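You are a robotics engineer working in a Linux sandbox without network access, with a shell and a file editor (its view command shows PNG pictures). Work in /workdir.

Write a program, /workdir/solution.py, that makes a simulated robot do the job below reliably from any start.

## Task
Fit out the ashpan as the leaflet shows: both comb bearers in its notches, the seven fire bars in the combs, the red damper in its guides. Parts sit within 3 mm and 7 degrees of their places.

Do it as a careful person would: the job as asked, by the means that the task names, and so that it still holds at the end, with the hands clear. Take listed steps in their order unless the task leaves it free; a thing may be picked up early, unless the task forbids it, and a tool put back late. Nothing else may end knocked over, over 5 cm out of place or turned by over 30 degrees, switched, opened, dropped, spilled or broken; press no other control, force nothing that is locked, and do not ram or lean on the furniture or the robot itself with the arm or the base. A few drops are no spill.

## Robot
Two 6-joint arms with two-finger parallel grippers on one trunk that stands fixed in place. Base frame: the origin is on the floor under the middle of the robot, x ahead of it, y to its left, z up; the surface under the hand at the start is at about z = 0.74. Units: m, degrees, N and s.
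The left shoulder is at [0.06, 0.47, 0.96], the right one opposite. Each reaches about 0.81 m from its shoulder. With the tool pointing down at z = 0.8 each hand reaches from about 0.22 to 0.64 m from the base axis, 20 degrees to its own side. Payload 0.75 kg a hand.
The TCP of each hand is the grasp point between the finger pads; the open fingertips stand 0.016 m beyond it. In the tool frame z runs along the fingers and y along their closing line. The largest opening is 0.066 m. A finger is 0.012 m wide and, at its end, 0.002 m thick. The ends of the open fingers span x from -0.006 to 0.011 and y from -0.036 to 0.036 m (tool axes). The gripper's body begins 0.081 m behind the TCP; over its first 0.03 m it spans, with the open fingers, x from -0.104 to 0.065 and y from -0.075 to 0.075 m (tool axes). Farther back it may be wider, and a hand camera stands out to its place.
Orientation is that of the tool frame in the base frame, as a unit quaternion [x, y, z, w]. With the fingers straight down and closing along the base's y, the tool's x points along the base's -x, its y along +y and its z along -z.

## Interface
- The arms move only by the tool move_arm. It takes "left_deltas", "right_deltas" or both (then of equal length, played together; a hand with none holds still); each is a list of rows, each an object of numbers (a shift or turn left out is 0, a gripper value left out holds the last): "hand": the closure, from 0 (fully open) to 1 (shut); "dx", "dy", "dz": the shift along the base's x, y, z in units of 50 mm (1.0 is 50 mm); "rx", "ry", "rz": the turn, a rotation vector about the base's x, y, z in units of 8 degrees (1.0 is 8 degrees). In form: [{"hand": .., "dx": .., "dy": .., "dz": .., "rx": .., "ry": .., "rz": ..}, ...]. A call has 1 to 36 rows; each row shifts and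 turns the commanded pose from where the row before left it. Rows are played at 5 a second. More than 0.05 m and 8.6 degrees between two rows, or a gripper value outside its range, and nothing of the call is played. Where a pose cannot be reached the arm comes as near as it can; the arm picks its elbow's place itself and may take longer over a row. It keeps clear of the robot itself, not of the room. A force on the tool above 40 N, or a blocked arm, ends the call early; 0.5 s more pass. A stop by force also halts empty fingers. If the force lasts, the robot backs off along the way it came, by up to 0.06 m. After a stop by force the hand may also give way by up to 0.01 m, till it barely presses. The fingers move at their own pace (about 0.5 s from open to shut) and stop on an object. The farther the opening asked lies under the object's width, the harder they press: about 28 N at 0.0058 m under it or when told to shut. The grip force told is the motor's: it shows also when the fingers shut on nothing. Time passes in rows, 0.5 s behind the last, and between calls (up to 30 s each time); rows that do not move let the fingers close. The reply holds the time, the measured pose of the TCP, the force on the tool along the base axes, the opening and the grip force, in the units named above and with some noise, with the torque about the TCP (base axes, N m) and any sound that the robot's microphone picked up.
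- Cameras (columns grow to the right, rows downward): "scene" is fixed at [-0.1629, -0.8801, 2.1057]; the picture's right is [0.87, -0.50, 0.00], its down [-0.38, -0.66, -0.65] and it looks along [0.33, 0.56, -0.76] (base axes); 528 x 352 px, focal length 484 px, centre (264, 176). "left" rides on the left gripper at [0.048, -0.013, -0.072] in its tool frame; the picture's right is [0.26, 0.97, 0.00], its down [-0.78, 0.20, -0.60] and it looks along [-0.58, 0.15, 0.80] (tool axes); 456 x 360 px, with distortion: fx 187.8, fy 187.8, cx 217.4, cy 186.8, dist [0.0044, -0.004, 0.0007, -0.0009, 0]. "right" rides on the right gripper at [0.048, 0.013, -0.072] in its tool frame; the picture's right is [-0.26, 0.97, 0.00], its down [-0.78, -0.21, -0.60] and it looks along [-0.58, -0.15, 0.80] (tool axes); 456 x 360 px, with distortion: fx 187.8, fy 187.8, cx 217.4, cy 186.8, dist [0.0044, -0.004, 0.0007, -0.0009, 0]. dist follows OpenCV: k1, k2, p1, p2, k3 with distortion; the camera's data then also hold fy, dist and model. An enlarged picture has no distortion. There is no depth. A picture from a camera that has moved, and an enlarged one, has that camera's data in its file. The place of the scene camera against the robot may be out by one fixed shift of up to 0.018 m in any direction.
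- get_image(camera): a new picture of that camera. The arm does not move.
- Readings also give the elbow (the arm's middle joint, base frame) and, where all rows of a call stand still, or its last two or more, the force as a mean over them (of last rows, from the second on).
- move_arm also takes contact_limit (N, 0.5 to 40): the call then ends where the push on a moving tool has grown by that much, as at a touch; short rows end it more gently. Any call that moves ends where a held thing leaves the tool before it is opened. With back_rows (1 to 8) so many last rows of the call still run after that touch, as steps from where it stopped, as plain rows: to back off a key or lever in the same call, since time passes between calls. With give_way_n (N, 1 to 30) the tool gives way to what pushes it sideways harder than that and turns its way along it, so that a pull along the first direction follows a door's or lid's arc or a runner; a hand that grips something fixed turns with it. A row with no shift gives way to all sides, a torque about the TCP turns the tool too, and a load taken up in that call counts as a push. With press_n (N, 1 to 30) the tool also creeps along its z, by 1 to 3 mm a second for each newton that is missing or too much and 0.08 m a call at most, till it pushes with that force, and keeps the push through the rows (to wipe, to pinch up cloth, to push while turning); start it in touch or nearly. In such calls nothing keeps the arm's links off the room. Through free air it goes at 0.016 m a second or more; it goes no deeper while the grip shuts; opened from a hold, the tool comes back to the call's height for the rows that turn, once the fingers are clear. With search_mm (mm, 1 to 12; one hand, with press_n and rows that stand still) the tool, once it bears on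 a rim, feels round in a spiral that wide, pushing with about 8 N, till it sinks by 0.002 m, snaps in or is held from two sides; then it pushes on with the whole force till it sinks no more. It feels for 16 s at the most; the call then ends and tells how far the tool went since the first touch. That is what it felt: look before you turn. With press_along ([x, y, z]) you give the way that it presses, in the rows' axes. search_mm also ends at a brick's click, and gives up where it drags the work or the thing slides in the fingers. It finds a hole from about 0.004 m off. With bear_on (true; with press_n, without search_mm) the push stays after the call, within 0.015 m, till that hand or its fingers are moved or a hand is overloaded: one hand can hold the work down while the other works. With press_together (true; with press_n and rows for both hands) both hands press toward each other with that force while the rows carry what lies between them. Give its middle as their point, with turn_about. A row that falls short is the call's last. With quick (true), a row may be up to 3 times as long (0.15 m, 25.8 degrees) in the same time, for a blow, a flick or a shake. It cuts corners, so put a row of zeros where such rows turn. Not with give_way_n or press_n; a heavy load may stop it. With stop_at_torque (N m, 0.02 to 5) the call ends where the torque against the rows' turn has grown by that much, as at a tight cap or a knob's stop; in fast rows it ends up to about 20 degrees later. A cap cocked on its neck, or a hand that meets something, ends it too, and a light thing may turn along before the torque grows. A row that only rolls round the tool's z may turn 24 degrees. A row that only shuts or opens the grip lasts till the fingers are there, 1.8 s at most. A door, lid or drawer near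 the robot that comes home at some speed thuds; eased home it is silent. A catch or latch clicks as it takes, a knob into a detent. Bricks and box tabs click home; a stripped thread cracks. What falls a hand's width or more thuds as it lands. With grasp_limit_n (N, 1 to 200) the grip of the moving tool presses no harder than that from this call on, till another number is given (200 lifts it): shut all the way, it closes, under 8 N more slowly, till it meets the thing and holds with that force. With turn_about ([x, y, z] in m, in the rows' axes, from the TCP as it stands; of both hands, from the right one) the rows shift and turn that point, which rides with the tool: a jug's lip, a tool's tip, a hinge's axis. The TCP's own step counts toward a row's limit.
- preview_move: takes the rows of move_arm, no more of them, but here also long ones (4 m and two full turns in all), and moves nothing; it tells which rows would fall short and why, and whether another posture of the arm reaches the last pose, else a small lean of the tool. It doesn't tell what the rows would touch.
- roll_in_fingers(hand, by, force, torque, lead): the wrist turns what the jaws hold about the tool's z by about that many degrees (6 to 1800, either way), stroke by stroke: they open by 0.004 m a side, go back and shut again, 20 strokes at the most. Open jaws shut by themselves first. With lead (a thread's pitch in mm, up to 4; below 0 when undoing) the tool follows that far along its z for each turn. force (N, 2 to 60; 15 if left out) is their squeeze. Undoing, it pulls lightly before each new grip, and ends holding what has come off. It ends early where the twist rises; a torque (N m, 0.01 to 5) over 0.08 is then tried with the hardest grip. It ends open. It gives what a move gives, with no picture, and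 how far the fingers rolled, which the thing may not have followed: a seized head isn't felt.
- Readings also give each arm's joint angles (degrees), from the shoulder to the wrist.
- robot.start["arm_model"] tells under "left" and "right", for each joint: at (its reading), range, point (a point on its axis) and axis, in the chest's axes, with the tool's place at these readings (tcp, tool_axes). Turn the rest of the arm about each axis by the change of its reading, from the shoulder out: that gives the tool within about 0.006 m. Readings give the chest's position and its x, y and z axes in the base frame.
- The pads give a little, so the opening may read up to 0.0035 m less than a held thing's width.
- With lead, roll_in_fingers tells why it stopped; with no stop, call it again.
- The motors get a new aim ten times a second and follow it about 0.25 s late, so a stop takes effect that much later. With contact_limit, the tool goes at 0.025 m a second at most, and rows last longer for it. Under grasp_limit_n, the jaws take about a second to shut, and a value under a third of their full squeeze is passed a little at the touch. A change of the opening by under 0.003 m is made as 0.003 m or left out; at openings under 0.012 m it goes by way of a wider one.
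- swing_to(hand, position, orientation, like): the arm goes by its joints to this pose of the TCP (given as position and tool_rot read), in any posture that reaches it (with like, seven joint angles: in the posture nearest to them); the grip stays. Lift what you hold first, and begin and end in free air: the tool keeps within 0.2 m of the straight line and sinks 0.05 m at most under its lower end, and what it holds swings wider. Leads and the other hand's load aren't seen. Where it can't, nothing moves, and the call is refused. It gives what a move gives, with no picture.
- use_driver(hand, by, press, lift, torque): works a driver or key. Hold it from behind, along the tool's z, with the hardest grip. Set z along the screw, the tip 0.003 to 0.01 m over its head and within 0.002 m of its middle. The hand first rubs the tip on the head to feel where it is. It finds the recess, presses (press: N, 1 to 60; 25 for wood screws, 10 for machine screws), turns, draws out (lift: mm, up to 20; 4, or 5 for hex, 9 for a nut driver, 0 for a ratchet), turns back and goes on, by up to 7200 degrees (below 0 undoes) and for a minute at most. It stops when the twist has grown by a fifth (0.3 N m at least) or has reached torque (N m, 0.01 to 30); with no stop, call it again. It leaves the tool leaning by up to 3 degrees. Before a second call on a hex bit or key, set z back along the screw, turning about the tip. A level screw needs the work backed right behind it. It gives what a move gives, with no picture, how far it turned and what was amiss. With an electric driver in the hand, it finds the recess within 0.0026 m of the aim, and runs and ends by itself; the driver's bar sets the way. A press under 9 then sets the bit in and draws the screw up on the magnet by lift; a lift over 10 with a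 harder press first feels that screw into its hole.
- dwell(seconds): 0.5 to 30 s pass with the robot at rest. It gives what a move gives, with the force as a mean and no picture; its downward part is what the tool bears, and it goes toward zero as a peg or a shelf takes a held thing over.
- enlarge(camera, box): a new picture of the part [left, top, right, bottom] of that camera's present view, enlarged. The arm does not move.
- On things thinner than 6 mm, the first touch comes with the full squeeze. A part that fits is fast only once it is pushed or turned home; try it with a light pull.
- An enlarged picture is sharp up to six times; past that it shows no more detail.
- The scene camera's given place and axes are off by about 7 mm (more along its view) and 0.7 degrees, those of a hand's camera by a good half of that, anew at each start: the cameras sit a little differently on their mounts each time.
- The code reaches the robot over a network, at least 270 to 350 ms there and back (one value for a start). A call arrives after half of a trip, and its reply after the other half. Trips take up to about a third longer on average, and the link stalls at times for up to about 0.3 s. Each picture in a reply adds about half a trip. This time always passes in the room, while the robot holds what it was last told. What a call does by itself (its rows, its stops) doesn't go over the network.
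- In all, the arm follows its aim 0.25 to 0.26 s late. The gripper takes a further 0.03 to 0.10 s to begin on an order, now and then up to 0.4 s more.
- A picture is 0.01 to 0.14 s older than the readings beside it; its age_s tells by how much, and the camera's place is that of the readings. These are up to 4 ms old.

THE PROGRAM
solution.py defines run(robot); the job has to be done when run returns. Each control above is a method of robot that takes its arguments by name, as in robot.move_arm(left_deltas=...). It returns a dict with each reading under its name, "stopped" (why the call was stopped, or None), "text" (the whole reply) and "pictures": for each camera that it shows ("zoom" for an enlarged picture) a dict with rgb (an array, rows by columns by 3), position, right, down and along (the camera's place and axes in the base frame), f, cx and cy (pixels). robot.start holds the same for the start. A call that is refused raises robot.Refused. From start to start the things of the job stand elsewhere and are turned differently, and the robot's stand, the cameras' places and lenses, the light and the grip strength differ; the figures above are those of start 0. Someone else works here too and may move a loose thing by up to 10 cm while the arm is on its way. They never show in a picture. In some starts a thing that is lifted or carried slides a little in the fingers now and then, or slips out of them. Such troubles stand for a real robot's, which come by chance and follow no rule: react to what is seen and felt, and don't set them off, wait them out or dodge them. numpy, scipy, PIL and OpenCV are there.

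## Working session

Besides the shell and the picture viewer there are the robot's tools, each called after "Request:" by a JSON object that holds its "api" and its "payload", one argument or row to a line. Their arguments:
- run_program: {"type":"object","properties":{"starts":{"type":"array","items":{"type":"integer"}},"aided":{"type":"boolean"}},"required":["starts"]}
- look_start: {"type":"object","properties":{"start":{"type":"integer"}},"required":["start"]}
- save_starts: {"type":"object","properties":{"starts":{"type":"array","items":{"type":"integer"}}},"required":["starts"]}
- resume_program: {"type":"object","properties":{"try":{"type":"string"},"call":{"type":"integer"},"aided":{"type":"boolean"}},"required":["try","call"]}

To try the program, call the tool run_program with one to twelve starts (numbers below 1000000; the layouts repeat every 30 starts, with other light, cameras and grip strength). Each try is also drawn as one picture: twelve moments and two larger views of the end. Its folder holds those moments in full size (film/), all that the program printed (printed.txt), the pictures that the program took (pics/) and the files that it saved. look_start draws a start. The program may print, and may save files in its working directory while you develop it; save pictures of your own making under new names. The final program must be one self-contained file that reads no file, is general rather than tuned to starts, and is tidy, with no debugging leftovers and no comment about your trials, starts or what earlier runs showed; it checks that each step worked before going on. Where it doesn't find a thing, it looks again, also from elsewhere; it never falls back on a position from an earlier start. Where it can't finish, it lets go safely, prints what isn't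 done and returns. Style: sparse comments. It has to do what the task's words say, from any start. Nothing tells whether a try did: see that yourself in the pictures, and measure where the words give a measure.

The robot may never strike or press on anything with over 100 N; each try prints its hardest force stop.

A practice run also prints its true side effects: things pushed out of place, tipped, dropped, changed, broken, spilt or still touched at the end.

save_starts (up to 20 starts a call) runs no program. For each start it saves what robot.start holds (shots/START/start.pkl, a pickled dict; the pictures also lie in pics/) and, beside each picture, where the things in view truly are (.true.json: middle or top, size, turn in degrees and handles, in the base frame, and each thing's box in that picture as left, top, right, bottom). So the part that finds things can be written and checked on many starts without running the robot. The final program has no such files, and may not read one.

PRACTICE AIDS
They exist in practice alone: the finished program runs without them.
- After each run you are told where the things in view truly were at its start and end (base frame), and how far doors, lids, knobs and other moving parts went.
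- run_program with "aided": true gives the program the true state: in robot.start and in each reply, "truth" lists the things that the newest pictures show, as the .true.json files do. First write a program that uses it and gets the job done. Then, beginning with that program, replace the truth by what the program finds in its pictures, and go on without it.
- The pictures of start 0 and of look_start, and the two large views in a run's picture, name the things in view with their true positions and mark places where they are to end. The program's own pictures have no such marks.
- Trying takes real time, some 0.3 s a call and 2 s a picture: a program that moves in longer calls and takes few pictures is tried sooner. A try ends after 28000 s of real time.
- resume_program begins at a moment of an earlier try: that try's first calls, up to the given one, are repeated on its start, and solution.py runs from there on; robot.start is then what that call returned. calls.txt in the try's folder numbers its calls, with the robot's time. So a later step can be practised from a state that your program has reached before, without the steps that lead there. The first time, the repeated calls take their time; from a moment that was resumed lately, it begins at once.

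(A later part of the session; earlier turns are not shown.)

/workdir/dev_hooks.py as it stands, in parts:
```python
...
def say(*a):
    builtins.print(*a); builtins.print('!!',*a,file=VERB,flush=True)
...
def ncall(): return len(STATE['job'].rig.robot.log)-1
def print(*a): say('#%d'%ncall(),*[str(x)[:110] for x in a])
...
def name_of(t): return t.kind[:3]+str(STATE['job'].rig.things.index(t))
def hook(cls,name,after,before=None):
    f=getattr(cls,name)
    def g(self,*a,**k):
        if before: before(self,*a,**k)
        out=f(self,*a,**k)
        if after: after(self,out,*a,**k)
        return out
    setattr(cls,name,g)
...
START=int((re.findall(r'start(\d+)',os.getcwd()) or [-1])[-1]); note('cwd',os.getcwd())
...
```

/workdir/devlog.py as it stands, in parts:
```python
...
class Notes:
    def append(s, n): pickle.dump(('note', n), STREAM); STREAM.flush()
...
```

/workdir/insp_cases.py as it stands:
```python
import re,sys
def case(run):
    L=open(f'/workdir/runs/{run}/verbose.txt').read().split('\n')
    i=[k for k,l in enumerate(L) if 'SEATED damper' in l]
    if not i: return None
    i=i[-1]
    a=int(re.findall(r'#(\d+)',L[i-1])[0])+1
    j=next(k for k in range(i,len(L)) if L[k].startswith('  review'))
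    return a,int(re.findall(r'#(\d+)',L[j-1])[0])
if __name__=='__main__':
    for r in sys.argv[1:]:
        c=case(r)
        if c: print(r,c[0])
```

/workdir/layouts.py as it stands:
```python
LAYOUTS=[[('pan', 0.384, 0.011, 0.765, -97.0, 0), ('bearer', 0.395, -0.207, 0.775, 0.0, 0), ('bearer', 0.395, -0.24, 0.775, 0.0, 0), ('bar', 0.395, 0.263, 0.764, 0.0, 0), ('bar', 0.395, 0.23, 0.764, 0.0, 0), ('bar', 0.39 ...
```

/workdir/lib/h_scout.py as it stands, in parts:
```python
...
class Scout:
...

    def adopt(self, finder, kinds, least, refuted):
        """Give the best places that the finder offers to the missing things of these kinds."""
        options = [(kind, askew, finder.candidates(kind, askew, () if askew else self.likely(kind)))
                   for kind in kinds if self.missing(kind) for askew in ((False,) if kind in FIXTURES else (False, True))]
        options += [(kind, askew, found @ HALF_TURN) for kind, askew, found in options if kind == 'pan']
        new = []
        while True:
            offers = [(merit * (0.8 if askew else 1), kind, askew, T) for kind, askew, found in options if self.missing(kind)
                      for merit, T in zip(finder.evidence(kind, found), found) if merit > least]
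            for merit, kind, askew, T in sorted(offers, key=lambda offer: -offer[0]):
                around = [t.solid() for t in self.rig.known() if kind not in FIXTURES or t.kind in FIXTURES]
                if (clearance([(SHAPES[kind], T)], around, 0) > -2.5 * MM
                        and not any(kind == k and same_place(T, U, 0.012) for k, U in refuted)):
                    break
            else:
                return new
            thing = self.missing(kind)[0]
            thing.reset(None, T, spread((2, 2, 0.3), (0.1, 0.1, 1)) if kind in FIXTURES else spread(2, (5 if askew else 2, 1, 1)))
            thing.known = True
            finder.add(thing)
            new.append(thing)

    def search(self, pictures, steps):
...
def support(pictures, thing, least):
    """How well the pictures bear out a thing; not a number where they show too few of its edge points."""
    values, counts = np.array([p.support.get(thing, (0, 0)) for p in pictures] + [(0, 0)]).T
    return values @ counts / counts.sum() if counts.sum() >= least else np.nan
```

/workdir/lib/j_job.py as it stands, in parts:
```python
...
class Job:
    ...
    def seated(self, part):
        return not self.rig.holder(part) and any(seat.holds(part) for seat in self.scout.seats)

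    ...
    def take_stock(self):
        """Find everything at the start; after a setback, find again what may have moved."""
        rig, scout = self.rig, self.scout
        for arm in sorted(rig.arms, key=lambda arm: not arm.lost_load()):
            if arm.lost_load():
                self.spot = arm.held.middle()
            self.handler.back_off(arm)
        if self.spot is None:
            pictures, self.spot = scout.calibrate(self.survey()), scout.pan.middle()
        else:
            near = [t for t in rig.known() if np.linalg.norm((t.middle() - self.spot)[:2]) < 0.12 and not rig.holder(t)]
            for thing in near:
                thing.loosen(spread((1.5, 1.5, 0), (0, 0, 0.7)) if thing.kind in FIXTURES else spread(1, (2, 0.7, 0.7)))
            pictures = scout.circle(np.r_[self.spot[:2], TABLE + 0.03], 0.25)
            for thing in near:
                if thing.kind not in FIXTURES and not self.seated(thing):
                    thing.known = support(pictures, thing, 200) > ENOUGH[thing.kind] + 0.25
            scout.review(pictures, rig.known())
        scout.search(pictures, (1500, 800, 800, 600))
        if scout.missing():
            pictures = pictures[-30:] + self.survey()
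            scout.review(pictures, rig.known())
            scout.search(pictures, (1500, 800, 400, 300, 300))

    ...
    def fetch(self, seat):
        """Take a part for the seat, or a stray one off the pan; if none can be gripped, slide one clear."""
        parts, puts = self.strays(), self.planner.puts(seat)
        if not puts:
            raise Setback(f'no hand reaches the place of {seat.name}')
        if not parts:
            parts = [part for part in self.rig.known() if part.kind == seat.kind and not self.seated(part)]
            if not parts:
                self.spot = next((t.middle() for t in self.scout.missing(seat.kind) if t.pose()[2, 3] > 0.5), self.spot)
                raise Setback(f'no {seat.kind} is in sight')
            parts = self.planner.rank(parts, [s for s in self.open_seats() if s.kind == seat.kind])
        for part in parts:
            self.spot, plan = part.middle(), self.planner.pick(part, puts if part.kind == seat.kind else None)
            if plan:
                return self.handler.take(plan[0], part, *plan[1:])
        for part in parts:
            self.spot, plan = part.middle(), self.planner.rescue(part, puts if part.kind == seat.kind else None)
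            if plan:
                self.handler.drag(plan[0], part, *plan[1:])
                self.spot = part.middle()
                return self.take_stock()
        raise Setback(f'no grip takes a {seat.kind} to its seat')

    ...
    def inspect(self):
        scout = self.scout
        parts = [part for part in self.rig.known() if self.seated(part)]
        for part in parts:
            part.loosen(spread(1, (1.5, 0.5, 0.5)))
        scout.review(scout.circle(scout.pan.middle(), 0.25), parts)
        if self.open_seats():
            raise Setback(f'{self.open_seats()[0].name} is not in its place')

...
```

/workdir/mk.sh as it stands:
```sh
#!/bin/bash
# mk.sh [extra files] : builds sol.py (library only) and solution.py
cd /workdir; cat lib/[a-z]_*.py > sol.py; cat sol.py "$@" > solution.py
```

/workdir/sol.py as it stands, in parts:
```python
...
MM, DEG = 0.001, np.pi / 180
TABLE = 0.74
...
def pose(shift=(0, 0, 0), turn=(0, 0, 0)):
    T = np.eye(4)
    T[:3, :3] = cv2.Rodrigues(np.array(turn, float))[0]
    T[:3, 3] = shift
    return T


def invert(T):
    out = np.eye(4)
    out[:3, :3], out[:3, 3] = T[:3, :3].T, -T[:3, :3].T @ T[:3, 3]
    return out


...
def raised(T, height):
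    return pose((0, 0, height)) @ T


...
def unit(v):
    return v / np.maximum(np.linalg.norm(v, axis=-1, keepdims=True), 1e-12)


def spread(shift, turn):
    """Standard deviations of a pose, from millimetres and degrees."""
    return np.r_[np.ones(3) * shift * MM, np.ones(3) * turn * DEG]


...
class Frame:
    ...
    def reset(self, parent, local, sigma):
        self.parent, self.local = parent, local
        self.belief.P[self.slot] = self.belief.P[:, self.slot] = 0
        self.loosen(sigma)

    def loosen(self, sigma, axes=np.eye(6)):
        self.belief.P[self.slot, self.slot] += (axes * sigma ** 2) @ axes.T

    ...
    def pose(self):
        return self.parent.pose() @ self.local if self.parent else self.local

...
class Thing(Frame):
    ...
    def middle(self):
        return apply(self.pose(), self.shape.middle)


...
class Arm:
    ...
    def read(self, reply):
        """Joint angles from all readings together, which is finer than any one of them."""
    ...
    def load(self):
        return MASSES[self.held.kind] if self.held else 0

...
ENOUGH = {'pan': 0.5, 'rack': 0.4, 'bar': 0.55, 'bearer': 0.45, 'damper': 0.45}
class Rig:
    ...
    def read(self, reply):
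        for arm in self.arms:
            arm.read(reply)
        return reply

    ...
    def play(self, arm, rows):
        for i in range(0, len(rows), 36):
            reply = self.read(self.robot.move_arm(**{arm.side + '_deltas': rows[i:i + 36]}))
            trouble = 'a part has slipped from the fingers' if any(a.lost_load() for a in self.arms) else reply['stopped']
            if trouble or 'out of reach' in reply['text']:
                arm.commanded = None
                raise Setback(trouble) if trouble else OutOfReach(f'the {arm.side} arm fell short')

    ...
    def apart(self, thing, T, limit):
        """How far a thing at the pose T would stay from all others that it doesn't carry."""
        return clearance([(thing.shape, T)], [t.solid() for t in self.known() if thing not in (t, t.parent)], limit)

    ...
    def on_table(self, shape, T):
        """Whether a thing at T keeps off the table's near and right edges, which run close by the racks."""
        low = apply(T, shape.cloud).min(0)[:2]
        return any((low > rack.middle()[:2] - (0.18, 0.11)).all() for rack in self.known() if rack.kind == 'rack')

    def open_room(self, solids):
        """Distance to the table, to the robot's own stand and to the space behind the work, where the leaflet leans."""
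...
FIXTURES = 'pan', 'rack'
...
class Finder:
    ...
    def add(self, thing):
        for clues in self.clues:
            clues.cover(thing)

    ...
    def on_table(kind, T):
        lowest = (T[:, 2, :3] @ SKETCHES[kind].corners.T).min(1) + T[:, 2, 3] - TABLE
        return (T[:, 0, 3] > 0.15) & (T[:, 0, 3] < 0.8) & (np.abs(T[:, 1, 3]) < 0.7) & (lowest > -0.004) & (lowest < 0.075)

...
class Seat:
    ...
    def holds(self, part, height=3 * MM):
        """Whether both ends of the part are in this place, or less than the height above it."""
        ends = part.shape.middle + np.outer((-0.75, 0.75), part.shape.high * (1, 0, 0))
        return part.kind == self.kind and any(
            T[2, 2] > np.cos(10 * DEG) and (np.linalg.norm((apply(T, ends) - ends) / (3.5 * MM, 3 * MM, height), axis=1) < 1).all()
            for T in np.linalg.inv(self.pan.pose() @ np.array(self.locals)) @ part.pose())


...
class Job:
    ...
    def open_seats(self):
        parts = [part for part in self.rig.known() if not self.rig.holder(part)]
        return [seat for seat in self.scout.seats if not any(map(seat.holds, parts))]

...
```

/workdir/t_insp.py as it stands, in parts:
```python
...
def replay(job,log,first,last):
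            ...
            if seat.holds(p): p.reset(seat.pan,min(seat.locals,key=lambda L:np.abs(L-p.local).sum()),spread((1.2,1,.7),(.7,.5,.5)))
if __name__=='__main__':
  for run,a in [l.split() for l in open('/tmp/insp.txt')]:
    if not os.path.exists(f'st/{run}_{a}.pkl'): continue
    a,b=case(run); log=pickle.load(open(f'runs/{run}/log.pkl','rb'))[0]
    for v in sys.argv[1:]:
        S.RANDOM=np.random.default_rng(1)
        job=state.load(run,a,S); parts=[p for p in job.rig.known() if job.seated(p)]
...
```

```bash
cd /workdir; export OMP_NUM_THREADS=1 OPENBLAS_NUM_THREADS=1; (python3 t_insp.py v0 v1 > /tmp/i0.txt 2>&1 &  python3 t_insp.py v3 v4 > /tmp/i1.txt 2>&1; wait); cat /tmp/i0.txt /tmp/i1.txt | sort
```

```text
start64 v0 10 bea [0.9 1.9 2.7 1. ] 0.28 | bar [0.6 2.7 0.5 7. ] 0.85 | dam [0.  0.3 0.6 1.2] 0.59 pan 0.76 OPEN
start64 v1 10 bea [0.9 2.4 3.7 0.3] 0.32 | bar [0.6 2.7 0.6 7. ] 0.85 | dam [0.3 1.1 0.8 2.8] 0.52 pan 0.76 OPEN
start64 v3 10 bea [1.  0.2 0.7 0.4] 0.60 | bar [0.5 2.4 0.5 3.2] 0.85 | dam [0.  0.5 0.2 0.4] 0.68 pan 0.76 
start64 v4 10 bea [1.  0.2 0.7 0.4] 0.59 | bar [0.9 2.5 0.7 3.8] 0.85 | dam [0.1 0.6 0.2 0.4] 0.68 pan 0.76 
start65 v0 10 bea [1.  0.3 0.6 0.7] 0.57 | bar [0.6 1.5 0.5 7.2] 0.78 | dam [0.4 0.8 0.2 0.1] 0.68 pan 0.74 
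start65 v1 10 bea [1.  0.3 0.8 0.7] 0.57 | bar [0.5 1.6 0.5 5.5] 0.81 | dam [0.4 0.7 0.3 0.1] 0.68 pan 0.74 
start65 v3 10 bea [1.  0.3 0.6 0.6] 0.58 | bar [0.5 1.7 0.5 0.5] 0.82 | dam [0.4 0.8 0.1 0.1] 0.68 pan 0.74 
start65 v4 10 bea [0.9 0.3 0.7 0.6] 0.59 | bar [0.5 1.6 0.5 0.5] 0.83 | dam [0.3 0.8 0.2 0.1] 0.68 pan 0.74 
start66 v0 10 bea [1.4 1.  5.5 1.6] 0.33 | bar [2.1 1.7 1.4 4.5] 0.70 | dam [0.5 0.2 0.  0.4] 0.70 pan 0.76 OPEN
start66 v1 10 bea [1.5 1.2 6.  1.6] 0.33 | bar [1.9 1.5 1.1 4.1] 0.80 | dam [0.9 0.1 0.5 0.3] 0.70 pan 0.76 OPEN
start66 v3 10 bea [0.1 0.4 1.1 1.3] 0.59 | bar [0.8 1.3 0.6 2.9] 0.80 | dam [0.9 0.1 0.6 0.3] 0.68 pan 0.75 
start66 v4 10 bea [0.2 0.4 1.1 1.5] 0.59 | bar [1.  1.4 0.6 3.3] 0.80 | dam [1.  0.  0.8 0.3] 0.66 pan 0.76 
start70 v0 10 bea [0.6 0.5 1.3 0.5] 0.52 | bar [1.6 1.  0.6 7. ] 0.84 | dam [0.4 0.6 0.3 0.1] 0.66 pan 0.72 
start70 v1 10 bea [0.6 0.5 1.4 0.5] 0.52 | bar [1.5 1.  0.6 7.7] 0.87 | dam [0.3 0.6 0.4 0.1] 0.66 pan 0.72 
start70 v3 10 bea [0.5 0.5 0.8 0.5] 0.56 | bar [1.5 1.  0.6 0.9] 0.86 | dam [0.6 0.7 0.1 0.1] 0.64 pan 0.73 
start70 v4 10 bea [0.5 0.5 0.8 0.5] 0.56 | bar [1.5 0.9 0.6 1.1] 0.86 | dam [0.5 0.6 0.1 0.1] 0.63 pan 0.73 
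start73 v0 10 bea [1.5 0.5 1.3 0.2] 0.52 | bar [1.3 1.6 0.3 8.6] 0.81 | dam [0.7 2.2 2.2 0.7] 0.58 pan 0.77 OPEN
start73 v1 10 bea [1.1 0.3 0.8 0.2] 0.59 | bar [1.3 1.5 0.3 8.2] 0.82 | dam [0.6 1.8 1.9 0.7] 0.59 pan 0.77 OPEN
start73 v3 10 bea [0.9 0.  0.5 0.2] 0.62 | bar [1.1 1.5 0.3 0.9] 0.83 | dam [0.3 0.8 0.4 0.1] 0.70 pan 0.78 
start73 v4 10 bea [0.8 0.1 0.4 0.2] 0.62 | bar [0.8 1.4 0.3 4.8] 0.79 | dam [0.3 0.7 0.4 0.1] 0.69 pan 0.78 
start77 v0 10 bea [1.1 0.2 0.4 1.4] 0.60 | bar [0.9 1.6 0.3 0.4] 0.84 | dam [0.4 0.3 0.5 0.3] 0.70 pan 0.74 
start77 v1 10 bea [1.1 0.2 0.5 1.4] 0.60 | bar [0.9 1.6 0.3 0.4] 0.84 | dam [0.4 0.3 0.5 0.3] 0.70 pan 0.74 
start77 v3 10 bea [1.1 0.1 0.4 1.2] 0.60 | bar [0.9 1.7 0.3 0.6] 0.84 | dam [0.3 0.3 0.1 0.1] 0.75 pan 0.74 
start77 v4 10 bea [1.1 0.2 0.5 1.3] 0.60 | bar [0.9 1.7 0.3 3.6] 0.79 | dam [0.4 0.3 0.1 0.1] 0.73 pan 0.74 
start82 v0 10 bea [1.2 1.  4.5 5.7] 0.32 | bar [0.5 1.9 0.8 0.3] 0.83 | dam [1.6 0.4 0.2 0.1] 0.75 pan 0.74 OPEN
start82 v1 10 bea [1.2 0.2 4.4 1.6] 0.33 | bar [0.5 1.9 0.7 0.3] 0.84 | dam [1.6 0.4 0.2 0.1] 0.76 pan 0.74 OPEN
start82 v3 10 bea [1.1 0.3 0.5 1.3] 0.59 | bar [0.9 1.6 0.4 0.3] 0.83 | dam [0.8 0.3 0.4 0.1] 0.75 pan 0.76 
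start82 v4 10 bea [1.4 0.3 0.6 1.4] 0.60 | bar [0.8 1.8 0.4 0.3] 0.83 | dam [1.2 0.4 0.6 0. ] 0.75 pan 0.76 
start83 v0 10 bea [0.9 0.3 1.  1.5] 0.58 | bar [0.6 2.4 0.8 3.3] 0.79 | dam [0.5 0.3 1.5 0.4] 0.67 pan 0.77 
start83 v1 10 bea [0.9 0.3 1.  1.5] 0.58 | bar [0.6 2.4 0.7 3.2] 0.79 | dam [0.4 0.3 1.4 0.4] 0.68 pan 0.77 
start83 v3 10 bea [1.  0.3 0.9 1.2] 0.58 | bar [0.5 1.7 0.7 1.2] 0.84 | dam [0.6 0.2 0.9 0.1] 0.71 pan 0.77 
start83 v4 10 bea [0.9 0.3 0.9 1.3] 0.58 | bar [0.5 1.6 0.7 1.7] 0.84 | dam [0.3 0.3 0.8 0.1] 0.72 pan 0.77 
start84 v0 10 bea [1.8 1.4 3.5 0.9] 0.34 | bar [1.1 2.4 0.9 5. ] 0.84 | dam [0.4 0.5 0.1 0.1] 0.70 pan 0.77 OPEN
start84 v1 10 bea [1.9 4.2 5.3 0.9] 0.23 | bar [1.  3.  0.5 7.8] 0.78 | dam [0.5 0.6 0.2 0.1] 0.71 pan 0.76 OPEN
start84 v3 10 bea [1.1 0.5 0.6 0.7] 0.59 | bar [1.  1.5 0.4 0.9] 0.81 | dam [0.4 0.5 0.2 0.1] 0.71 pan 0.77 
start84 v4 10 bea [1.1 0.5 0.6 0.8] 0.61 | bar [1.  1.3 0.5 4.9] 0.84 | dam [0.4 0.5 0.1 0.1] 0.71 pan 0.76 
start86 v0 10 bea [0.9 0.4 0.9 1.5] 0.59 | bar [0.7 2.1 0.6 6.4] 0.81 | dam [0.1 0.2 0.1 0.4] 0.74 pan 0.77 OPEN
start86 v1 10 bea [0.9 0.3 0.8 1.5] 0.58 | bar [0.7 2.1 0.6 6.3] 0.81 | dam [0.  0.2 0.1 0.5] 0.75 pan 0.77 
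start86 v3 10 bea [1.  0.3 0.7 1.4] 0.59 | bar [0.7 0.9 0.4 0.5] 0.83 | dam [0.4 0.1 0.7 0. ] 0.70 pan 0.78 
start86 v4 10 bea [0.9 0.4 0.8 1.4] 0.60 | bar [0.6 0.8 0.5 0.5] 0.83 | dam [0.4 0.2 0.5 0.1] 0.71 pan 0.78 
start87 v0 10 bea [1.  1.  0.5 1.6] 0.64 | bar [1.6 1.6 0.2 0.6] 0.84 | dam [0.8 0.  0.3 0.1] 0.70 pan 0.77 
start87 v1 10 bea [1.  1.  0.5 1.6] 0.64 | bar [1.5 1.5 0.2 0.5] 0.83 | dam [0.8 0.  0.3 0.1] 0.71 pan 0.77 
start87 v3 10 bea [0.9 0.9 0.5 1.3] 0.63 | bar [1.3 1.5 0.3 0.5] 0.83 | dam [0.6 0.1 0.1 0.1] 0.72 pan 0.77 
start87 v4 10 bea [1.  0.9 0.5 1.4] 0.64 | bar [1.5 1.5 0.2 0.7] 0.84 | dam [0.5 0.  0.2 0.1] 0.71 pan 0.77 
start88 v0 10 bea [1.6 1.7 4.7 3.6] 0.35 | bar [1.  2.2 0.9 4.6] 0.81 | dam [1.1 0.2 3.9 2.6] 0.45 pan 0.72 OPEN
start88 v1 10 bea [1.1 2.  4.3 2.8] 0.35 | bar [1.  2.3 0.9 4.5] 0.81 | dam [0.8 0.3 3.8 2.8] 0.45 pan 0.73 OPEN
start88 v3 10 bea [1.  0.4 1.1 1.3] 0.55 | bar [1.  1.4 0.7 0.6] 0.84 | dam [0.6 0.5 0.8 0.1] 0.70 pan 0.73 
start88 v4 10 bea [0.9 0.5 1.2 1.5] 0.55 | bar [1.  1.3 0.8 0.6] 0.84 | dam [0.9 0.5 0.8 0.1] 0.72 pan 0.73 
```

```bash
cd /workdir; cat runs/02[3-5]_*/verbose.txt | grep SEATED | python3 -c "
import sys,re,numpy as np
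np.set_printoptions(precision=2,suppress=True)
D={}
for l in sys.stdin:
    v=[float(x) for x in re.findall(r'\[([^\]]*)\]',l)[0].split()]
    D.setdefault(l.split()[1],[]).append(v)
for k,v in D.items():
    v=np.array(v); print(k,len(v),'mean',v.mean(0),'sd',v.std(0),'max',np.abs(v).max(0))
    print('   roll>3:',np.sort(np.abs(v[:,3]))[::-1][:14])
"; grep -h 'Looking again' runs/02[3-5]_*/printed.txt | sed 's/#[0-9]* //' | sort | uniq -c | sort -rn
```

```text
comb 48 mean [-0.13  0.13  0.76  0.66 -0.03 -0.09] sd [0.5  0.43 0.14 1.87 0.1  0.1 ] max [1.02 0.84 1.17 3.18 0.23 0.32]
   roll>3: [3.18 3.11 2.97 2.86 2.72 2.72 2.68 2.63 2.56 2.5  2.5  2.48 2.37 2.31]
fire 166 mean [-0.03 -0.03  0.04 -0.24 -0.01 -0.05] sd [0.56 0.42 0.21 1.27 0.11 0.18] max [1.58 1.2  1.04 3.29 0.31 0.69]
   roll>3: [3.29 3.26 3.23 3.07 2.88 2.68 2.21 2.12 2.08 2.05 2.04 2.03 2.03 1.89]
damper 22 mean [-0.34 -0.05 -0.15  0.07 -0.03 -0.24] sd [0.6  0.64 0.47 1.24 0.59 0.62] max [1.47 1.03 1.77 2.94 1.51 1.78]
   roll>3: [2.94 2.57 1.97 1.78 1.56 1.49 1.27 1.14 1.11 1.05 0.92 0.61 0.47 0.45]
      8 Looking again: a part has slipped from the fingers
      7 Looking again: the right arm fell short
      2 Looking again: stopped in row 7 (left hand): the force on the tool passed its limit at 40 N (the readings are from after the 
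      2 Looking again: no bar is in sight
      1 Looking again: stopped in row 8 (left hand): the force on the tool passed its limit at 42 N (the readings are from after the 
      1 Looking again: stopped in row 6 (left hand): the force on the tool passed its limit at 52 N (the readings are from after the 
      1 Looking again: stopped in row 6 (left hand): the force on the tool passed its limit at 48 N (the readings are from after the 
      1 Looking again: stopped in row 6 (left hand): the force on the tool passed its limit at 43 N (the readings are from after the 
      1 Looking again: stopped in row 6 (left hand): the force on the tool passed its limit at 41 N (the readings are from after the 
      1 Looking again: stopped in row 5 (left hand): the force on the tool passed its limit at 43 N (the readings are from after the 
      1 Looking again: stopped in row 16 (right hand): the force on the tool passed its limit at 40 N (the readings are from after th
      1 Looking again: something is in the way of the damper
      1 Looking again: damper is not in its place
      1 Looking again: comb bearer 1 is not in its place
      1 Looking again: a bearer is not where it was expected
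```

```bash
cd /workdir; cat > t_hist.py <<'E'
import sys,pickle,numpy as np
from sol import *
np.set_printoptions(precision=1,suppress=True,linewidth=200)
log,N=pickle.load(open(f'runs/{sys.argv[1]}/log.pkl','rb'))
last={}
for n in N:
    if n[0]!='look': continue
    P=n[3][0][1]
    for i,(k,T,known) in enumerate(n[3]):
        if not known or k in FIXTURES: continue
        L=invert(P)@T
        if abs(L[0,3])>.07 or abs(L[1,3])>.1 or L[2,3]>.075: last.pop(i,None); continue
        v=np.r_[L[:3,3]/MM,np.degrees(np.arcsin(L[2,1])),np.degrees(np.arcsin(L[2,0]))]
        if i in last and (np.abs(v-last[i])>(.8,.8,.8,1.5,1)).any(): print(n[1],k,i,last[i],'->',v)
        last[i]=v
E
python3 t_hist.py 024_start73 | tail -30; grep -E 'SEATED|^PUT' runs/024_start73/verbose.txt | cut -c1-150
```

```text
95 bearer 4 [ -0.3 -65.2  66.2   0.2  -0.1] -> [ -0.1 -64.6  56.9   0.6  -0.1]
100 bearer 4 [ -0.2 -64.5  57.    0.3  -0. ] -> [ -0.2 -64.4  55.1   1.6  -0. ]
120 bearer 3 [ 0.2 64.9 67.3 -0.1 -0.1] -> [-0.2 65.5 56.8 -0.6  0.1]
125 bearer 3 [-0.3 64.9 56.4  0.   0. ] -> [-0.3 66.1 55.9 -0.8  0.3]
146 bar 5 [-62.7  -0.6  73.9   0.4  -0.1] -> [-62.9   1.9  64.3  -0.    0.5]
147 bar 5 [-62.9   1.9  64.3  -0.    0.5] -> [-63.1   1.6  63.1  -0.    0.3]
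151 bar 5 [-63.1   1.6  63.1  -0.    0.3] -> [-63.3   1.2  61.8  -1.2  -0.1]
171 bar 7 [-41.6  -1.   73.7  -0.1  -0. ] -> [-42.1   0.8  62.    0.2   0.1]
196 bar 8 [-21.4   0.2  73.5   0.3  -0.1] -> [-21.5  -0.6  63.9  -0.1  -0. ]
201 bar 8 [-21.3  -0.5  64.1  -0.3   0.1] -> [-21.9  -0.3  62.   -1.3  -0.3]
226 bar 6 [ 0.1 -0.3 74.1 -0.2 -0.1] -> [-0.2 -0.2 63.6 -0.1 -0. ]
231 bar 6 [-0.1  0.1 63.6 -0.1 -0. ] -> [-0.2  0.1 61.4  1.1 -0.1]
251 bar 9 [19.4 -0.6 74.4  0.   0.2] -> [19.7  1.5 71.4  0.6  0.4]
254 bar 9 [20.   1.6 71.6  0.5  0.4] -> [21.5 -0.4 62.1 -0.   0.2]
311 bar 11 [62.2  0.1 72.3 -0.   0.1] -> [63.4 -1.1 62.6  0.2 -0.4]
316 bar 11 [63.6 -0.6 62.5 -0.1 -0.3] -> [63.4 -0.5 61.6 -1.1  0.2]
350 damper 12 [  0.3 -93.8  74.8  -0.1   0.1] -> [  1.4 -93.6  71.9  -0.1   0.5]
355 bearer 4 [ -0.4 -64.5  55.1   0.2  -0. ] -> [ -2.9 -62.5  56.8   0.4  -0.2]
355 bar 5 [-63.3   1.5  61.7  -1.1  -0.1] -> [-62.9   1.8  63.   -8.3   0.1]
355 bar 11 [62.8 -0.4 62.1 -0.5  0.1] -> [62.9 -0.5 61.6 -8.1 -0.4]
356 bar 5 [-62.9   1.8  63.   -8.3   0.1] -> [-63.    2.9  63.4  -8.8   0.4]
356 bar 8 [-22.1  -0.6  61.9  -0.8  -0.1] -> [-22.4  -1.   61.   -1.   -0.5]
356 bar 11 [62.9 -0.5 61.6 -8.1 -0.4] -> [63.2 -1.4 60.  -8.7 -1.1]
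358 bar 5 [-63.    2.9  63.4  -8.8   0.4] -> [-63.5   2.3  62.3  -9.    0.1]
358 bar 6 [-1.3 -0.1 61.7  1.4  0.2] -> [-1.3  0.2 62.  -1.4  0.1]
358 bar 8 [-22.4  -1.   61.   -1.   -0.5] -> [-22.2  -0.6  62.   -0.9   0. ]
358 bar 9 [19.6  0.1 62.  -1.1 -0.1] -> [19.6  0.3 61.9 -3.1 -0.1]
366 damper 12 [  0.4 -94.5  71.1  -0.4  -0.3] -> [  0.6 -96.3  69.4  -0.7   0.3]
PUT #86 comb bearer 1 right
  SEATED comb bearer 1 [ 0.22 -0.1   0.44  1.38  0.   -0.04] doubt [0.15 0.16 0.17 0.33 0.13 0.11]
PUT #111 comb bearer 2 right
  SEATED comb bearer 2 [-0.46  0.25  0.91 -0.66 -0.15 -0.27] doubt [0.14 0.14 0.16 0.34 0.11 0.09]
PUT #137 fire bar 1 right
  SEATED fire bar 1 [ 1.38  0.13  0.2  -1.26  0.07 -0.15] doubt [0.19 0.16 0.2  0.62 0.16 0.12]
PUT #162 fire bar 2 right
  SEATED fire bar 2 [-0.77  0.01  0.22  1.5  -0.06 -0.19] doubt [0.19 0.16 0.21 0.85 0.17 0.13]
PUT #187 fire bar 3 left
  SEATED fire bar 3 [-0.43  0.5   0.2  -1.42  0.05 -0.1 ] doubt [0.2  0.16 0.2  0.85 0.18 0.14]
PUT #216 fire bar 4 left
  SEATED fire bar 4 [-0.03 -0.53  0.03  1.12  0.07 -0.05] doubt [0.23 0.17 0.24 0.85 0.19 0.14]
PUT #242 fire bar 5 left
  SEATED fire bar 5 [-0.39 -0.27  0.34 -1.24 -0.08  0.02] doubt [0.19 0.16 0.19 0.83 0.18 0.14]
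PUT #270 fire bar 6 left
  SEATED fire bar 6 [ 0.3  -0.21  0.28 -1.37 -0.16  0.03] doubt [0.19 0.16 0.19 0.84 0.18 0.14]
PUT #296 fire bar 7 left
  SEATED fire bar 7 [-0.46 -0.29  0.12 -1.16 -0.14 -0.01] doubt [0.21 0.16 0.22 0.86 0.18 0.14]
PUT #327 damper right
  SEATED damper [-1.18  0.49 -0.21 -0.02 -0.05 -0.16] doubt [0.22 0.19 0.29 0.24 0.3  0.18]
```

```bash
cd /workdir; cp -r lib old025_lib; python3 - <<'E'
import re
def sub(path,a,b):
    s=open(path).read(); assert s.count(a)==1,(path,a,s.count(a)); open(path,'w').write(s.replace(a,b))
sub('lib/h_scout.py','''    def adopt(self, finder''','''    def loosen(self, thing):
        """Allow for a thing having moved a little; a part in a seat lies flat there and has only the seat's play."""
        seat = next((seat for seat in self.seats if seat.holds(thing)), None)
        if seat:
            local = min(seat.locals, key=lambda local: np.abs(self.pan.pose() @ local - thing.pose()).sum())
            thing.reset(self.pan, local, spread((1, 1, 0.5), (0.25, 0.5, 0.5)))
        else:
            thing.loosen(spread((1.5, 1.5, 0), (0, 0, 0.7)) if thing.kind in FIXTURES else spread(1, (2, 0.7, 0.7)))

    def adopt(self, finder''')
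sub('lib/h_scout.py','''            thing.reset(None, T, spread((2, 2, 0.3), (0.1, 0.1, 1)) if kind in FIXTURES else spread(2, (5 if askew else 2, 1, 1)))
''','''            thing.reset(None, T, spread((1.3, 1.3, 0.3), (0.1, 0.1, 0.7)) if kind in FIXTURES else spread(1.7, (4.5 * askew, 0.7, 0.7)))
            self.loosen(thing)
''')
sub('lib/j_job.py','''                thing.loosen(spread((1.5, 1.5, 0), (0, 0, 0.7)) if thing.kind in FIXTURES else spread(1, (2, 0.7, 0.7)))
''','''                scout.loosen(thing)
''')
sub('lib/j_job.py','''        for part in parts:
            part.loosen(spread(1, (1.5, 0.5, 0.5)))
''','''        for thing in [scout.pan] + parts:
            scout.loosen(thing)
''')
E
./mk.sh dev_hooks.py devlog.py; cat >> t_insp.py <<'E'
E
python3 - <<'E'
s=open('/workdir/t_insp.py').read()
s=s.replace("if __name__=='__main__':","""def v5(job,parts):
    for p in [job.scout.pan]+parts: job.scout.loosen(p)
if __name__=='__main__':""").replace("S.RANDOM=np.random.default_rng(1)","S.RANDOM=np.random.default_rng(int(os.environ.get('SEED',1)))")
open('/workdir/t_insp.py','w').write(s)
E
export OMP_NUM_THREADS=1 OPENBLAS_NUM_THREADS=1; (SEED=2 python3 t_insp.py v5 > /tmp/i0.txt 2>&1 & SEED=3 python3 t_insp.py v5 > /tmp/i1.txt 2>&1; wait); cat /tmp/i0.txt /tmp/i1.txt | sort
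```

```text
start64 v5 10 bea [1.  0.3 0.7 0.3] 0.60 | bar [0.6 1.7 0.5 0.7] 0.85 | dam [0.1 0.5 0.2 0.3] 0.68 pan 0.76 
start64 v5 10 bea [1.  0.3 0.7 0.3] 0.60 | bar [0.7 1.7 0.4 0.7] 0.85 | dam [0.  0.5 0.2 0.3] 0.68 pan 0.76 
start65 v5 10 bea [1.  0.3 0.6 0.5] 0.59 | bar [0.6 1.7 0.5 0.4] 0.83 | dam [0.4 0.8 0.1 0.1] 0.68 pan 0.74 
start65 v5 10 bea [1.  0.3 0.6 0.5] 0.59 | bar [0.6 1.7 0.5 0.4] 0.83 | dam [0.4 0.8 0.1 0.1] 0.68 pan 0.74 
start66 v5 10 bea [0.1 0.3 1.  0.9] 0.59 | bar [0.8 0.7 0.6 0.4] 0.84 | dam [0.8 0.  0.6 0.4] 0.67 pan 0.76 
start66 v5 10 bea [0.2 0.3 1.  1. ] 0.59 | bar [2.1 0.6 1.1 0.4] 0.81 | dam [0.8 0.2 0.1 0.3] 0.68 pan 0.75 
start70 v5 10 bea [0.5 0.4 0.8 0.4] 0.56 | bar [1.5 0.9 0.6 0.6] 0.85 | dam [0.6 0.7 0.1 0.1] 0.64 pan 0.73 
start70 v5 10 bea [0.5 0.5 0.7 0.4] 0.56 | bar [1.5 0.9 0.6 0.6] 0.84 | dam [0.6 0.7 0.1 0.1] 0.64 pan 0.73 
start73 v5 10 bea [0.9 0.  0.5 0.2] 0.62 | bar [1.1 1.6 0.2 0.7] 0.82 | dam [0.3 0.8 0.4 0.1] 0.70 pan 0.78 
start73 v5 10 bea [0.9 0.1 0.4 0.1] 0.62 | bar [1.2 1.5 0.3 0.7] 0.83 | dam [0.3 0.7 0.4 0.1] 0.70 pan 0.78 
start77 v5 10 bea [1.1 0.1 0.4 0.9] 0.61 | bar [0.9 1.7 0.3 0.5] 0.85 | dam [0.3 0.3 0.2 0. ] 0.74 pan 0.74 
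start77 v5 10 bea [1.1 0.1 0.4 0.9] 0.61 | bar [0.9 1.7 0.3 0.5] 0.85 | dam [0.4 0.3 0.1 0.1] 0.73 pan 0.74 
start82 v5 10 bea [1.1 0.2 0.5 0.9] 0.59 | bar [0.9 1.6 0.4 0.2] 0.84 | dam [0.8 0.3 0.5 0. ] 0.75 pan 0.76 
start82 v5 10 bea [1.1 0.2 0.5 0.9] 0.60 | bar [0.9 1.6 0.4 0.2] 0.84 | dam [0.8 0.3 0.5 0. ] 0.75 pan 0.76 
start83 v5 10 bea [0.9 0.3 0.9 0.9] 0.58 | bar [0.5 1.8 0.7 0.7] 0.83 | dam [0.4 0.2 1.  0.2] 0.72 pan 0.77 
start83 v5 10 bea [0.9 0.3 1.1 0.9] 0.58 | bar [0.6 1.7 0.9 0.6] 0.83 | dam [0.3 0.3 0.8 0. ] 0.72 pan 0.76 
start84 v5 10 bea [1.1 0.5 0.6 0.6] 0.59 | bar [1.1 1.5 0.4 0.5] 0.82 | dam [0.4 0.5 0.2 0.1] 0.71 pan 0.76 
start84 v5 10 bea [1.1 0.5 0.6 0.6] 0.60 | bar [1.1 1.5 0.4 0.5] 0.82 | dam [0.4 0.5 0.2 0.1] 0.71 pan 0.76 
start86 v5 10 bea [1.  0.3 0.7 0.9] 0.59 | bar [0.7 0.9 0.4 0.4] 0.83 | dam [0.4 0.1 0.7 0. ] 0.70 pan 0.78 
start86 v5 10 bea [1.  0.3 0.7 1. ] 0.59 | bar [0.7 0.9 0.4 0.4] 0.83 | dam [0.4 0.1 0.7 0. ] 0.71 pan 0.78 
start87 v5 10 bea [0.9 0.9 0.5 0.9] 0.63 | bar [1.3 1.5 0.2 0.3] 0.84 | dam [0.6 0.1 0.1 0.1] 0.71 pan 0.77 
start87 v5 10 bea [0.9 0.9 0.5 0.9] 0.63 | bar [1.3 1.5 0.3 0.3] 0.84 | dam [0.6 0.1 0.1 0.1] 0.72 pan 0.77 
start88 v5 10 bea [1.  0.4 1.1 0.9] 0.56 | bar [1.  1.5 0.7 0.5] 0.84 | dam [0.9 0.4 0.6 0.1] 0.72 pan 0.73 
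start88 v5 10 bea [1.  0.4 1.1 0.9] 0.56 | bar [1.  1.5 0.8 0.5] 0.84 | dam [0.7 0.4 0.7 0.1] 0.70 pan 0.73 
```

```bash
cd /workdir; cp old025_lib/h_scout.py old025_lib/j_job.py lib/; python3 - <<'E'
def sub(path,a,b):
    s=open(path).read(); assert s.count(a)==1,(path,a,s.count(a)); open(path,'w').write(s.replace(a,b))
sub('lib/h_scout.py','''    def adopt(self, finder''','''    def settle(self, thing):
        """Whether a thing is in a seat. There it lies flat, and only the seat's play is left to be measured."""
        for seat in self.seats:
            if seat.holds(thing):
                local = min(seat.locals, key=lambda local: np.abs(self.pan.pose() @ local - thing.pose()).sum())
                thing.reset(self.pan, local, spread((1, 1, 0.5), (0.25, 0.5, 0.5)))
                return True
        return False

    def adopt(self, finder''')
sub('lib/h_scout.py','''            thing.known = True
            finder.add(thing)
''','''            thing.known = True
            self.settle(thing)
            finder.add(thing)
''')
sub('lib/j_job.py','''                thing.loosen(spread((1.5, 1.5, 0), (0, 0, 0.7)) if thing.kind in FIXTURES else spread(1, (2, 0.7, 0.7)))
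''','''                if not scout.settle(thing):
                    thing.loosen(spread((1.5, 1.5, 0), (0, 0, 0.7)) if thing.kind in FIXTURES else spread(1, (2, 0.7, 0.7)))
''')
sub('lib/j_job.py','''        parts = [part for part in self.rig.known() if self.seated(part)]
        for part in parts:
            part.loosen(spread(1, (1.5, 0.5, 0.5)))
''','''        scout.pan.loosen(spread((1.5, 1.5, 0), (0, 0, 0.7)))
        parts = [part for part in self.rig.known() if scout.settle(part)]
''')
E
./mk.sh dev_hooks.py devlog.py; cat > t_insp2.py <<'E'
from t_insp import *
W={'true':np.eye(4),'z-4':pose((0,0,-.004)),'end-9':pose((0,0,-.0045),(0,.009/.13,0)),'end-5':pose((0,0,-.0025),(0,.005/.13,0)),'x5':pose((.005,0,0)),'z-9':pose((0,0,-.009))}
for run in sys.argv[1:]:
    a,b=case(run); log=pickle.load(open(f'runs/{run}/log.pkl','rb'))[0]
    for nm,D in W.items():
        S.RANDOM=np.random.default_rng(1)
        job=state.load(run,a,S); sc=job.scout; chosen=[]
        for k in (0,4,8,9):
            seat=sc.seats[k]; p=next(p for p in job.rig.known() if seat.holds(p)); chosen.append((seat,p))
            seat.locals=[L@D for L in seat.locals]; p.local=p.local@D
        sc.pan.loosen(spread((1.5,1.5,0),(0,0,.7))); parts=[p for p in job.rig.known() if sc.settle(p)]
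        pics=replay(job,log,a,b)
        print(run[4:],nm,len(parts),' | '.join('%s %.2f %s'%(p.kind[:3],support(pics,p,200),'holds' if s.holds(p) and support(pics,p,200)>=ENOUGH[p.kind]-.03 else 'ALARM') for s,p in chosen),flush=True)
E
export OMP_NUM_THREADS=1 OPENBLAS_NUM_THREADS=1; (python3 t_insp2.py 024_start73 025_start88 > /tmp/i0.txt 2>&1 & python3 t_insp2.py 025_start82 023_start70 > /tmp/i1.txt 2>&1; wait); cat /tmp/i0.txt /tmp/i1.txt
```

```text
start73 true 10 bea 0.62 holds | bar 0.91 holds | bar 0.82 holds | dam 0.70 holds
start73 z-4 10 bea 0.59 ALARM | bar 0.80 ALARM | bar 0.82 ALARM | dam 0.64 holds
start73 end-9 10 bea 0.47 ALARM | bar 0.79 ALARM | bar 0.76 ALARM | dam 0.57 holds
start73 end-5 10 bea 0.58 ALARM | bar 0.81 ALARM | bar 0.81 ALARM | dam 0.54 ALARM
start73 x5 10 bea 0.39 ALARM | bar 0.86 holds | bar 0.78 holds | dam 0.50 holds
start73 z-9 10 bea 0.25 ALARM | bar 0.50 ALARM | bar 0.66 ALARM | dam 0.52 holds
start88 true 10 bea 0.65 holds | bar 0.88 holds | bar 0.84 holds | dam 0.72 holds
start88 z-4 10 bea 0.62 ALARM | bar 0.88 ALARM | bar 0.83 ALARM | dam 0.63 holds
start88 end-9 10 bea 0.43 ALARM | bar 0.87 ALARM | bar 0.68 ALARM | dam 0.57 ALARM
start88 end-5 10 bea 0.64 ALARM | bar 0.88 ALARM | bar 0.83 ALARM | dam 0.71 holds
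start88 x5 10 bea 0.30 ALARM | bar 0.86 holds | bar 0.78 holds | dam 0.68 ALARM
start88 z-9 10 bea 0.28 ALARM | bar 0.27 ALARM | bar 0.29 ALARM | dam 0.40 ALARM
start82 true 10 bea 0.66 holds | bar 0.88 holds | bar 0.85 holds | dam 0.75 holds
start82 z-4 10 bea 0.65 ALARM | bar 0.88 ALARM | bar 0.84 ALARM | dam 0.76 ALARM
start82 end-9 10 bea 0.31 ALARM | bar 0.87 ALARM | bar 0.61 ALARM | dam 0.63 ALARM
start82 end-5 10 bea 0.66 ALARM | bar 0.88 ALARM | bar 0.85 ALARM | dam 0.76 ALARM
start82 x5 10 bea 0.49 holds | bar 0.85 holds | bar 0.82 ALARM | dam 0.52 holds
start82 z-9 10 bea 0.31 ALARM | bar 0.28 ALARM | bar 0.34 ALARM | dam 0.44 holds
start70 true 10 bea 0.60 holds | bar 0.87 holds | bar 0.85 holds | dam 0.64 holds
start70 z-4 10 bea 0.58 ALARM | bar 0.86 ALARM | bar 0.83 ALARM | dam 0.58 holds
start70 end-9 10 bea 0.38 ALARM | bar 0.76 ALARM | bar 0.84 ALARM | dam 0.52 holds
start70 end-5 10 bea 0.54 ALARM | bar 0.86 ALARM | bar 0.84 ALARM | dam 0.55 holds
start70 x5 10 bea 0.27 ALARM | bar 0.81 holds | bar 0.79 holds | dam 0.55 holds
start70 z-9 10 bea 0.30 ALARM | bar 0.77 ALARM | bar 0.72 ALARM | dam 0.46 holds
```

```bash
cd /workdir; head -c 600 layouts.py; echo; cat dev_truth.py | head -20; cat > t_moved.py <<'E'
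import sys,pickle,glob,re,numpy as np
from sol import *
from layouts import LAYOUTS
exec(open('/workdir/dev_truth.py').read())
np.set_printoptions(precision=0,suppress=True,linewidth=200)
for r in sorted(glob.glob('runs/0[12][0-9]_start*')):
    if not glob.glob(r+'/verbose.txt'): continue
    st=int(r.split('start')[1]); t=open(r+'/verbose.txt').read()
    print(r[5:],st%30,[x[:60] for x in re.findall(r'Looking again: (.*where.*|.*shut on.*|.*get down.*)',t)])
E
python3 t_moved.py | grep -v '\[\]'
```

```text
LAYOUTS=[[('pan', 0.384, 0.011, 0.765, -97.0, 0), ('bearer', 0.395, -0.207, 0.775, 0.0, 0), ('bearer', 0.395, -0.24, 0.775, 0.0, 0), ('bar', 0.395, 0.263, 0.764, 0.0, 0), ('bar', 0.395, 0.23, 0.764, 0.0, 0), ('bar', 0.395, 0.197, 0.764, 0.0, 0), ('bar', 0.31, 0.365, 0.754, 143.0, 2), ('bar', 0.395, 0.131, 0.764, 0.0, 0), ('bar', 0.395, -0.141, 0.764, 0.0, 0), ('bar', 0.395, -0.174, 0.764, 0.0, 0), ('damper', 0.395, -0.273, 0.782, 0.0, 0)], [('pan', 0.36, 0.028, 0.765, -83.0, 0), ('bearer', 0.345, -0.157, 0.775, 0.0, 0), ('bearer', 0.345, -0.19, 0.775, 0.0, 0), ('bar', 0.213, 0.371, 0.754, -74.

def true_poses(layout):
    out=[]
    for k,x,y,z,yaw,tilt in LAYOUTS[layout]:
        h={'pan':-25,'bar':14,'bearer':12.5,'damper':34}[k]
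        T=pose((x,y,z),(0,0,yaw*DEG))
        if tilt>60: T=T@pose(turn=(82*DEG*{18:1,25:-1}[layout],0,0))
        out.append((k,T@pose((0,.0035*(k=='pan'),h*MM))))
    d=[l for l in LAYOUTS[layout] if l[0]=='damper'][0]
    out+=[('rack',pose((d[1],d[2]+.066+dy,TABLE))) for dy in (0,.404)]
    return out
def seed(job,layout):
    todo=list(job.rig.things)
    for k,T in true_poses(layout):
        t=[t for t in todo if t.kind==k][0]; todo.remove(t)
        t.reset(None,T,spread((1.5,1.5,.3),(.2,.2,1)) if k in('pan','rack') else spread((1.5,1.5,.5),(3,2,1))); t.known=True
    job.rig.backdrop=[]
    for t in job.rig.things:
        P=apply(t.pose(),t.shape.cloud); job.rig.backdrop.append((P[:,1].max(),P[:,1].min(),P[:,0].max()))
020_start0 0 ['a bar is not where it was expected', 'a bar is not where it was expected', 'a bar is not where it was expected', 'a bar is not where it was expected', 'a bar is not where it was expected', 'a bar is not where it was expected', 'a bar is not where it was expected', 'a bar is not where it was expected', 'a bar is not where it was expected', 'a bar is not where it was expected', 'a bar is not where it was expected', 'a bar is not where it was expected']
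020_start12 12 ['a bar is not where it was expected', 'a bar is not where it was expected', 'a bar is not where it was expected']
020_start13 13 ['the fingers do not get down beside a bar', 'a bearer is not where it was expected', 'a bearer is not where it was expected']
020_start9 9 ['a bar is not where it was expected', 'a bar is not where it was expected']
022_start132 12 ['a bar is not where it was expected', 'the fingers do not get down beside a damper', 'the fingers do not get down beside a damper', 'the fingers do not get down beside a damper']
022_start25 25 ['a bar is not where it was expected', 'a bar is not where it was expected']
022_start8 8 ['the fingers do not get down beside a bar']
025_start88 28 ['a bearer is not where it was expected']
```

```bash
cd /workdir; cat > t_moved.py <<'E'
import sys,pickle,glob,re,numpy as np
from layouts import LAYOUTS
np.set_printoptions(precision=0,suppress=True,linewidth=200)
for r in sorted(glob.glob('runs/02[0-9]_start*')):
    if not glob.glob(r+'/verbose.txt'): continue
    st=int(r.split('start')[1]); t=open(r+'/verbose.txt').read()
    L=LAYOUTS[st%30]; seen=set(); out=[]
    for call,name,xyz in re.findall(r'TAKE #(\d+) (\w+) .*?\[([^\]]*)\]',t):
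        if name in seen: continue
        seen.add(name); p=np.array([float(v) for v in xyz.split()])
        d=min(np.hypot(*(p[:2]-np.array(l[1:3])*1000)) for l in L if l[0][:3]==name[:3])
        if d>14: out.append((call,name,p,round(d)))
    print(r[5:],st%30,out)
E
python3 t_moved.py | grep -v '\[\]'
```

```text
020_start4 4 [('77', 'bea3', array([ 458., -251.,  775.]), 14), ('110', 'bea4', array([ 458., -284.,  775.]), 14)]
021_start14 14 [('77', 'bea3', array([ 379., -210.,  774.]), 16), ('120', 'bea4', array([ 387., -313.,  752.]), 16), ('151', 'bar6', array([ 379., -145.,  764.]), 16), ('177', 'bar9', array([ 379., -176.,  764.]), 16), ('202', 'bar8', array([379., 194., 764.]), 16), ('227', 'bar10', array([379., 261., 764.]), 16), ('252', 'bar5', array([379., 128., 764.]), 16), ('278', 'bar7', array([379., 161., 764.]), 16), ('303', 'bar11', array([520., 362., 754.]), 16), ('330', 'dam12', array([ 379., -276.,  781.]), 16)]
021_start3 3 [('74', 'bea3', array([ 434., -144.,  775.]), 17), ('119', 'bea4', array([ 434., -177.,  775.]), 17), ('148', 'bar11', array([492., 447., 753.]), 16), ('173', 'bar8', array([435., 294., 764.]), 17), ('201', 'bar9', array([435., 195., 764.]), 17), ('234', 'bar7', array([436., 261., 764.]), 17), ('259', 'bar10', array([435., 228., 764.]), 17), ('284', 'bar5', array([435., -78., 764.]), 16), ('310', 'bar6', array([ 434., -111.,  764.]), 17), ('339', 'dam12', array([ 434., -210.,  782.]), 17)]
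022_start121 1 [('254', 'bar7', array([347., 154., 764.]), 27), ('385', 'bar11', array([218., 346., 755.]), 25), ('439', 'bar6', array([ 343., -152.,  764.]), 28), ('464', 'dam12', array([ 342., -251.,  782.]), 28)]
022_start127 7 [('413', 'bar10', array([407., 297., 753.]), 16), ('469', 'bar11', array([384., 369., 754.]), 16), ('529', 'bar9', array([410., 196., 764.]), 15), ('555', 'bar8', array([409., 163., 764.]), 14), ('581', 'bar7', array([409., 160., 770.]), 15)]
022_start25 25 [('352', 'bar5', array([ 343., -115.,  744.]), 30)]
023_start61 1 [('181', 'bar9', array([324., 185., 764.]), 21), ('206', 'bar10', array([322., 284., 764.]), 23), ('231', 'bar7', array([324., 218., 764.]), 21), ('256', 'bar8', array([322., 251., 764.]), 23)]
023_start64 4 [('214', 'bar11', array([382., 298., 753.]), 14)]
023_start67 7 [('126', 'bar10', array([405., 287., 754.]), 18), ('151', 'bar11', array([382., 357., 754.]), 18), ('176', 'bar9', array([407., 186., 764.]), 16), ('201', 'bar8', array([407., 153., 764.]), 16), ('226', 'bar7', array([406., 120., 764.]), 16), ('253', 'bar5', array([ 403., -153.,  764.]), 14)]
023_start70 10 [('77', 'bea3', array([ 335., -170.,  775.]), 16), ('102', 'bea4', array([ 334., -203.,  775.]), 17), ('186', 'bar6', array([ 335., -136.,  764.]), 16), ('219', 'bar5', array([ 336., -104.,  764.]), 16), ('328', 'dam12', array([ 333., -234.,  780.]), 16)]
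024_start85 25 [('352', 'bar5', array([ 315., -106.,  743.]), 58)]
```

```bash
cd /workdir; cat >> dev_hooks.py <<'E'
if 500<=START<600:
    Job.MOST_SETBACKS=12
    DICE=np.random.default_rng(START); WHEN={'pan':int(DICE.choice([10,10,9,7,4,1])),'bar':None}
    def ghost(job,thing,lo):
        for _ in range(300):
            d=unit(np.r_[DICE.normal(size=2),0])*DICE.uniform(lo,.1); c=thing.middle(); yaw=DICE.normal()*10*DEG
            T=pose(c+d,(0,0,yaw))@pose(-c)@thing.pose()
            if job.rig.apart(thing,T,.01)>.004 and job.rig.open_room([(thing.shape,raised(T,.01))])>0 and job.rig.on_table(thing.shape,T):
                thing.local=T; return say('GHOST #%d'%ncall(),name_of(thing),(d/MM).round(),round(yaw/DEG))
        say('no ghost move for',name_of(thing))
    def before_fetch(job,seat):
        if WHEN['pan']==len(job.open_seats()): WHEN['pan']=None; ghost(job,job.scout.pan,.008)
        if WHEN['bar'] is None:
            WHEN['bar']=1
            for t in job.rig.known():
                if t.kind=='bar' and t.middle()[2]<TABLE+.018: ghost(job,t,.008)
    hook(Job,'fetch',None,before_fetch)
E
./mk.sh dev_hooks.py devlog.py; python3 -c "import solution"; rm -f stream.pkl
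```

```text
(no output)
```

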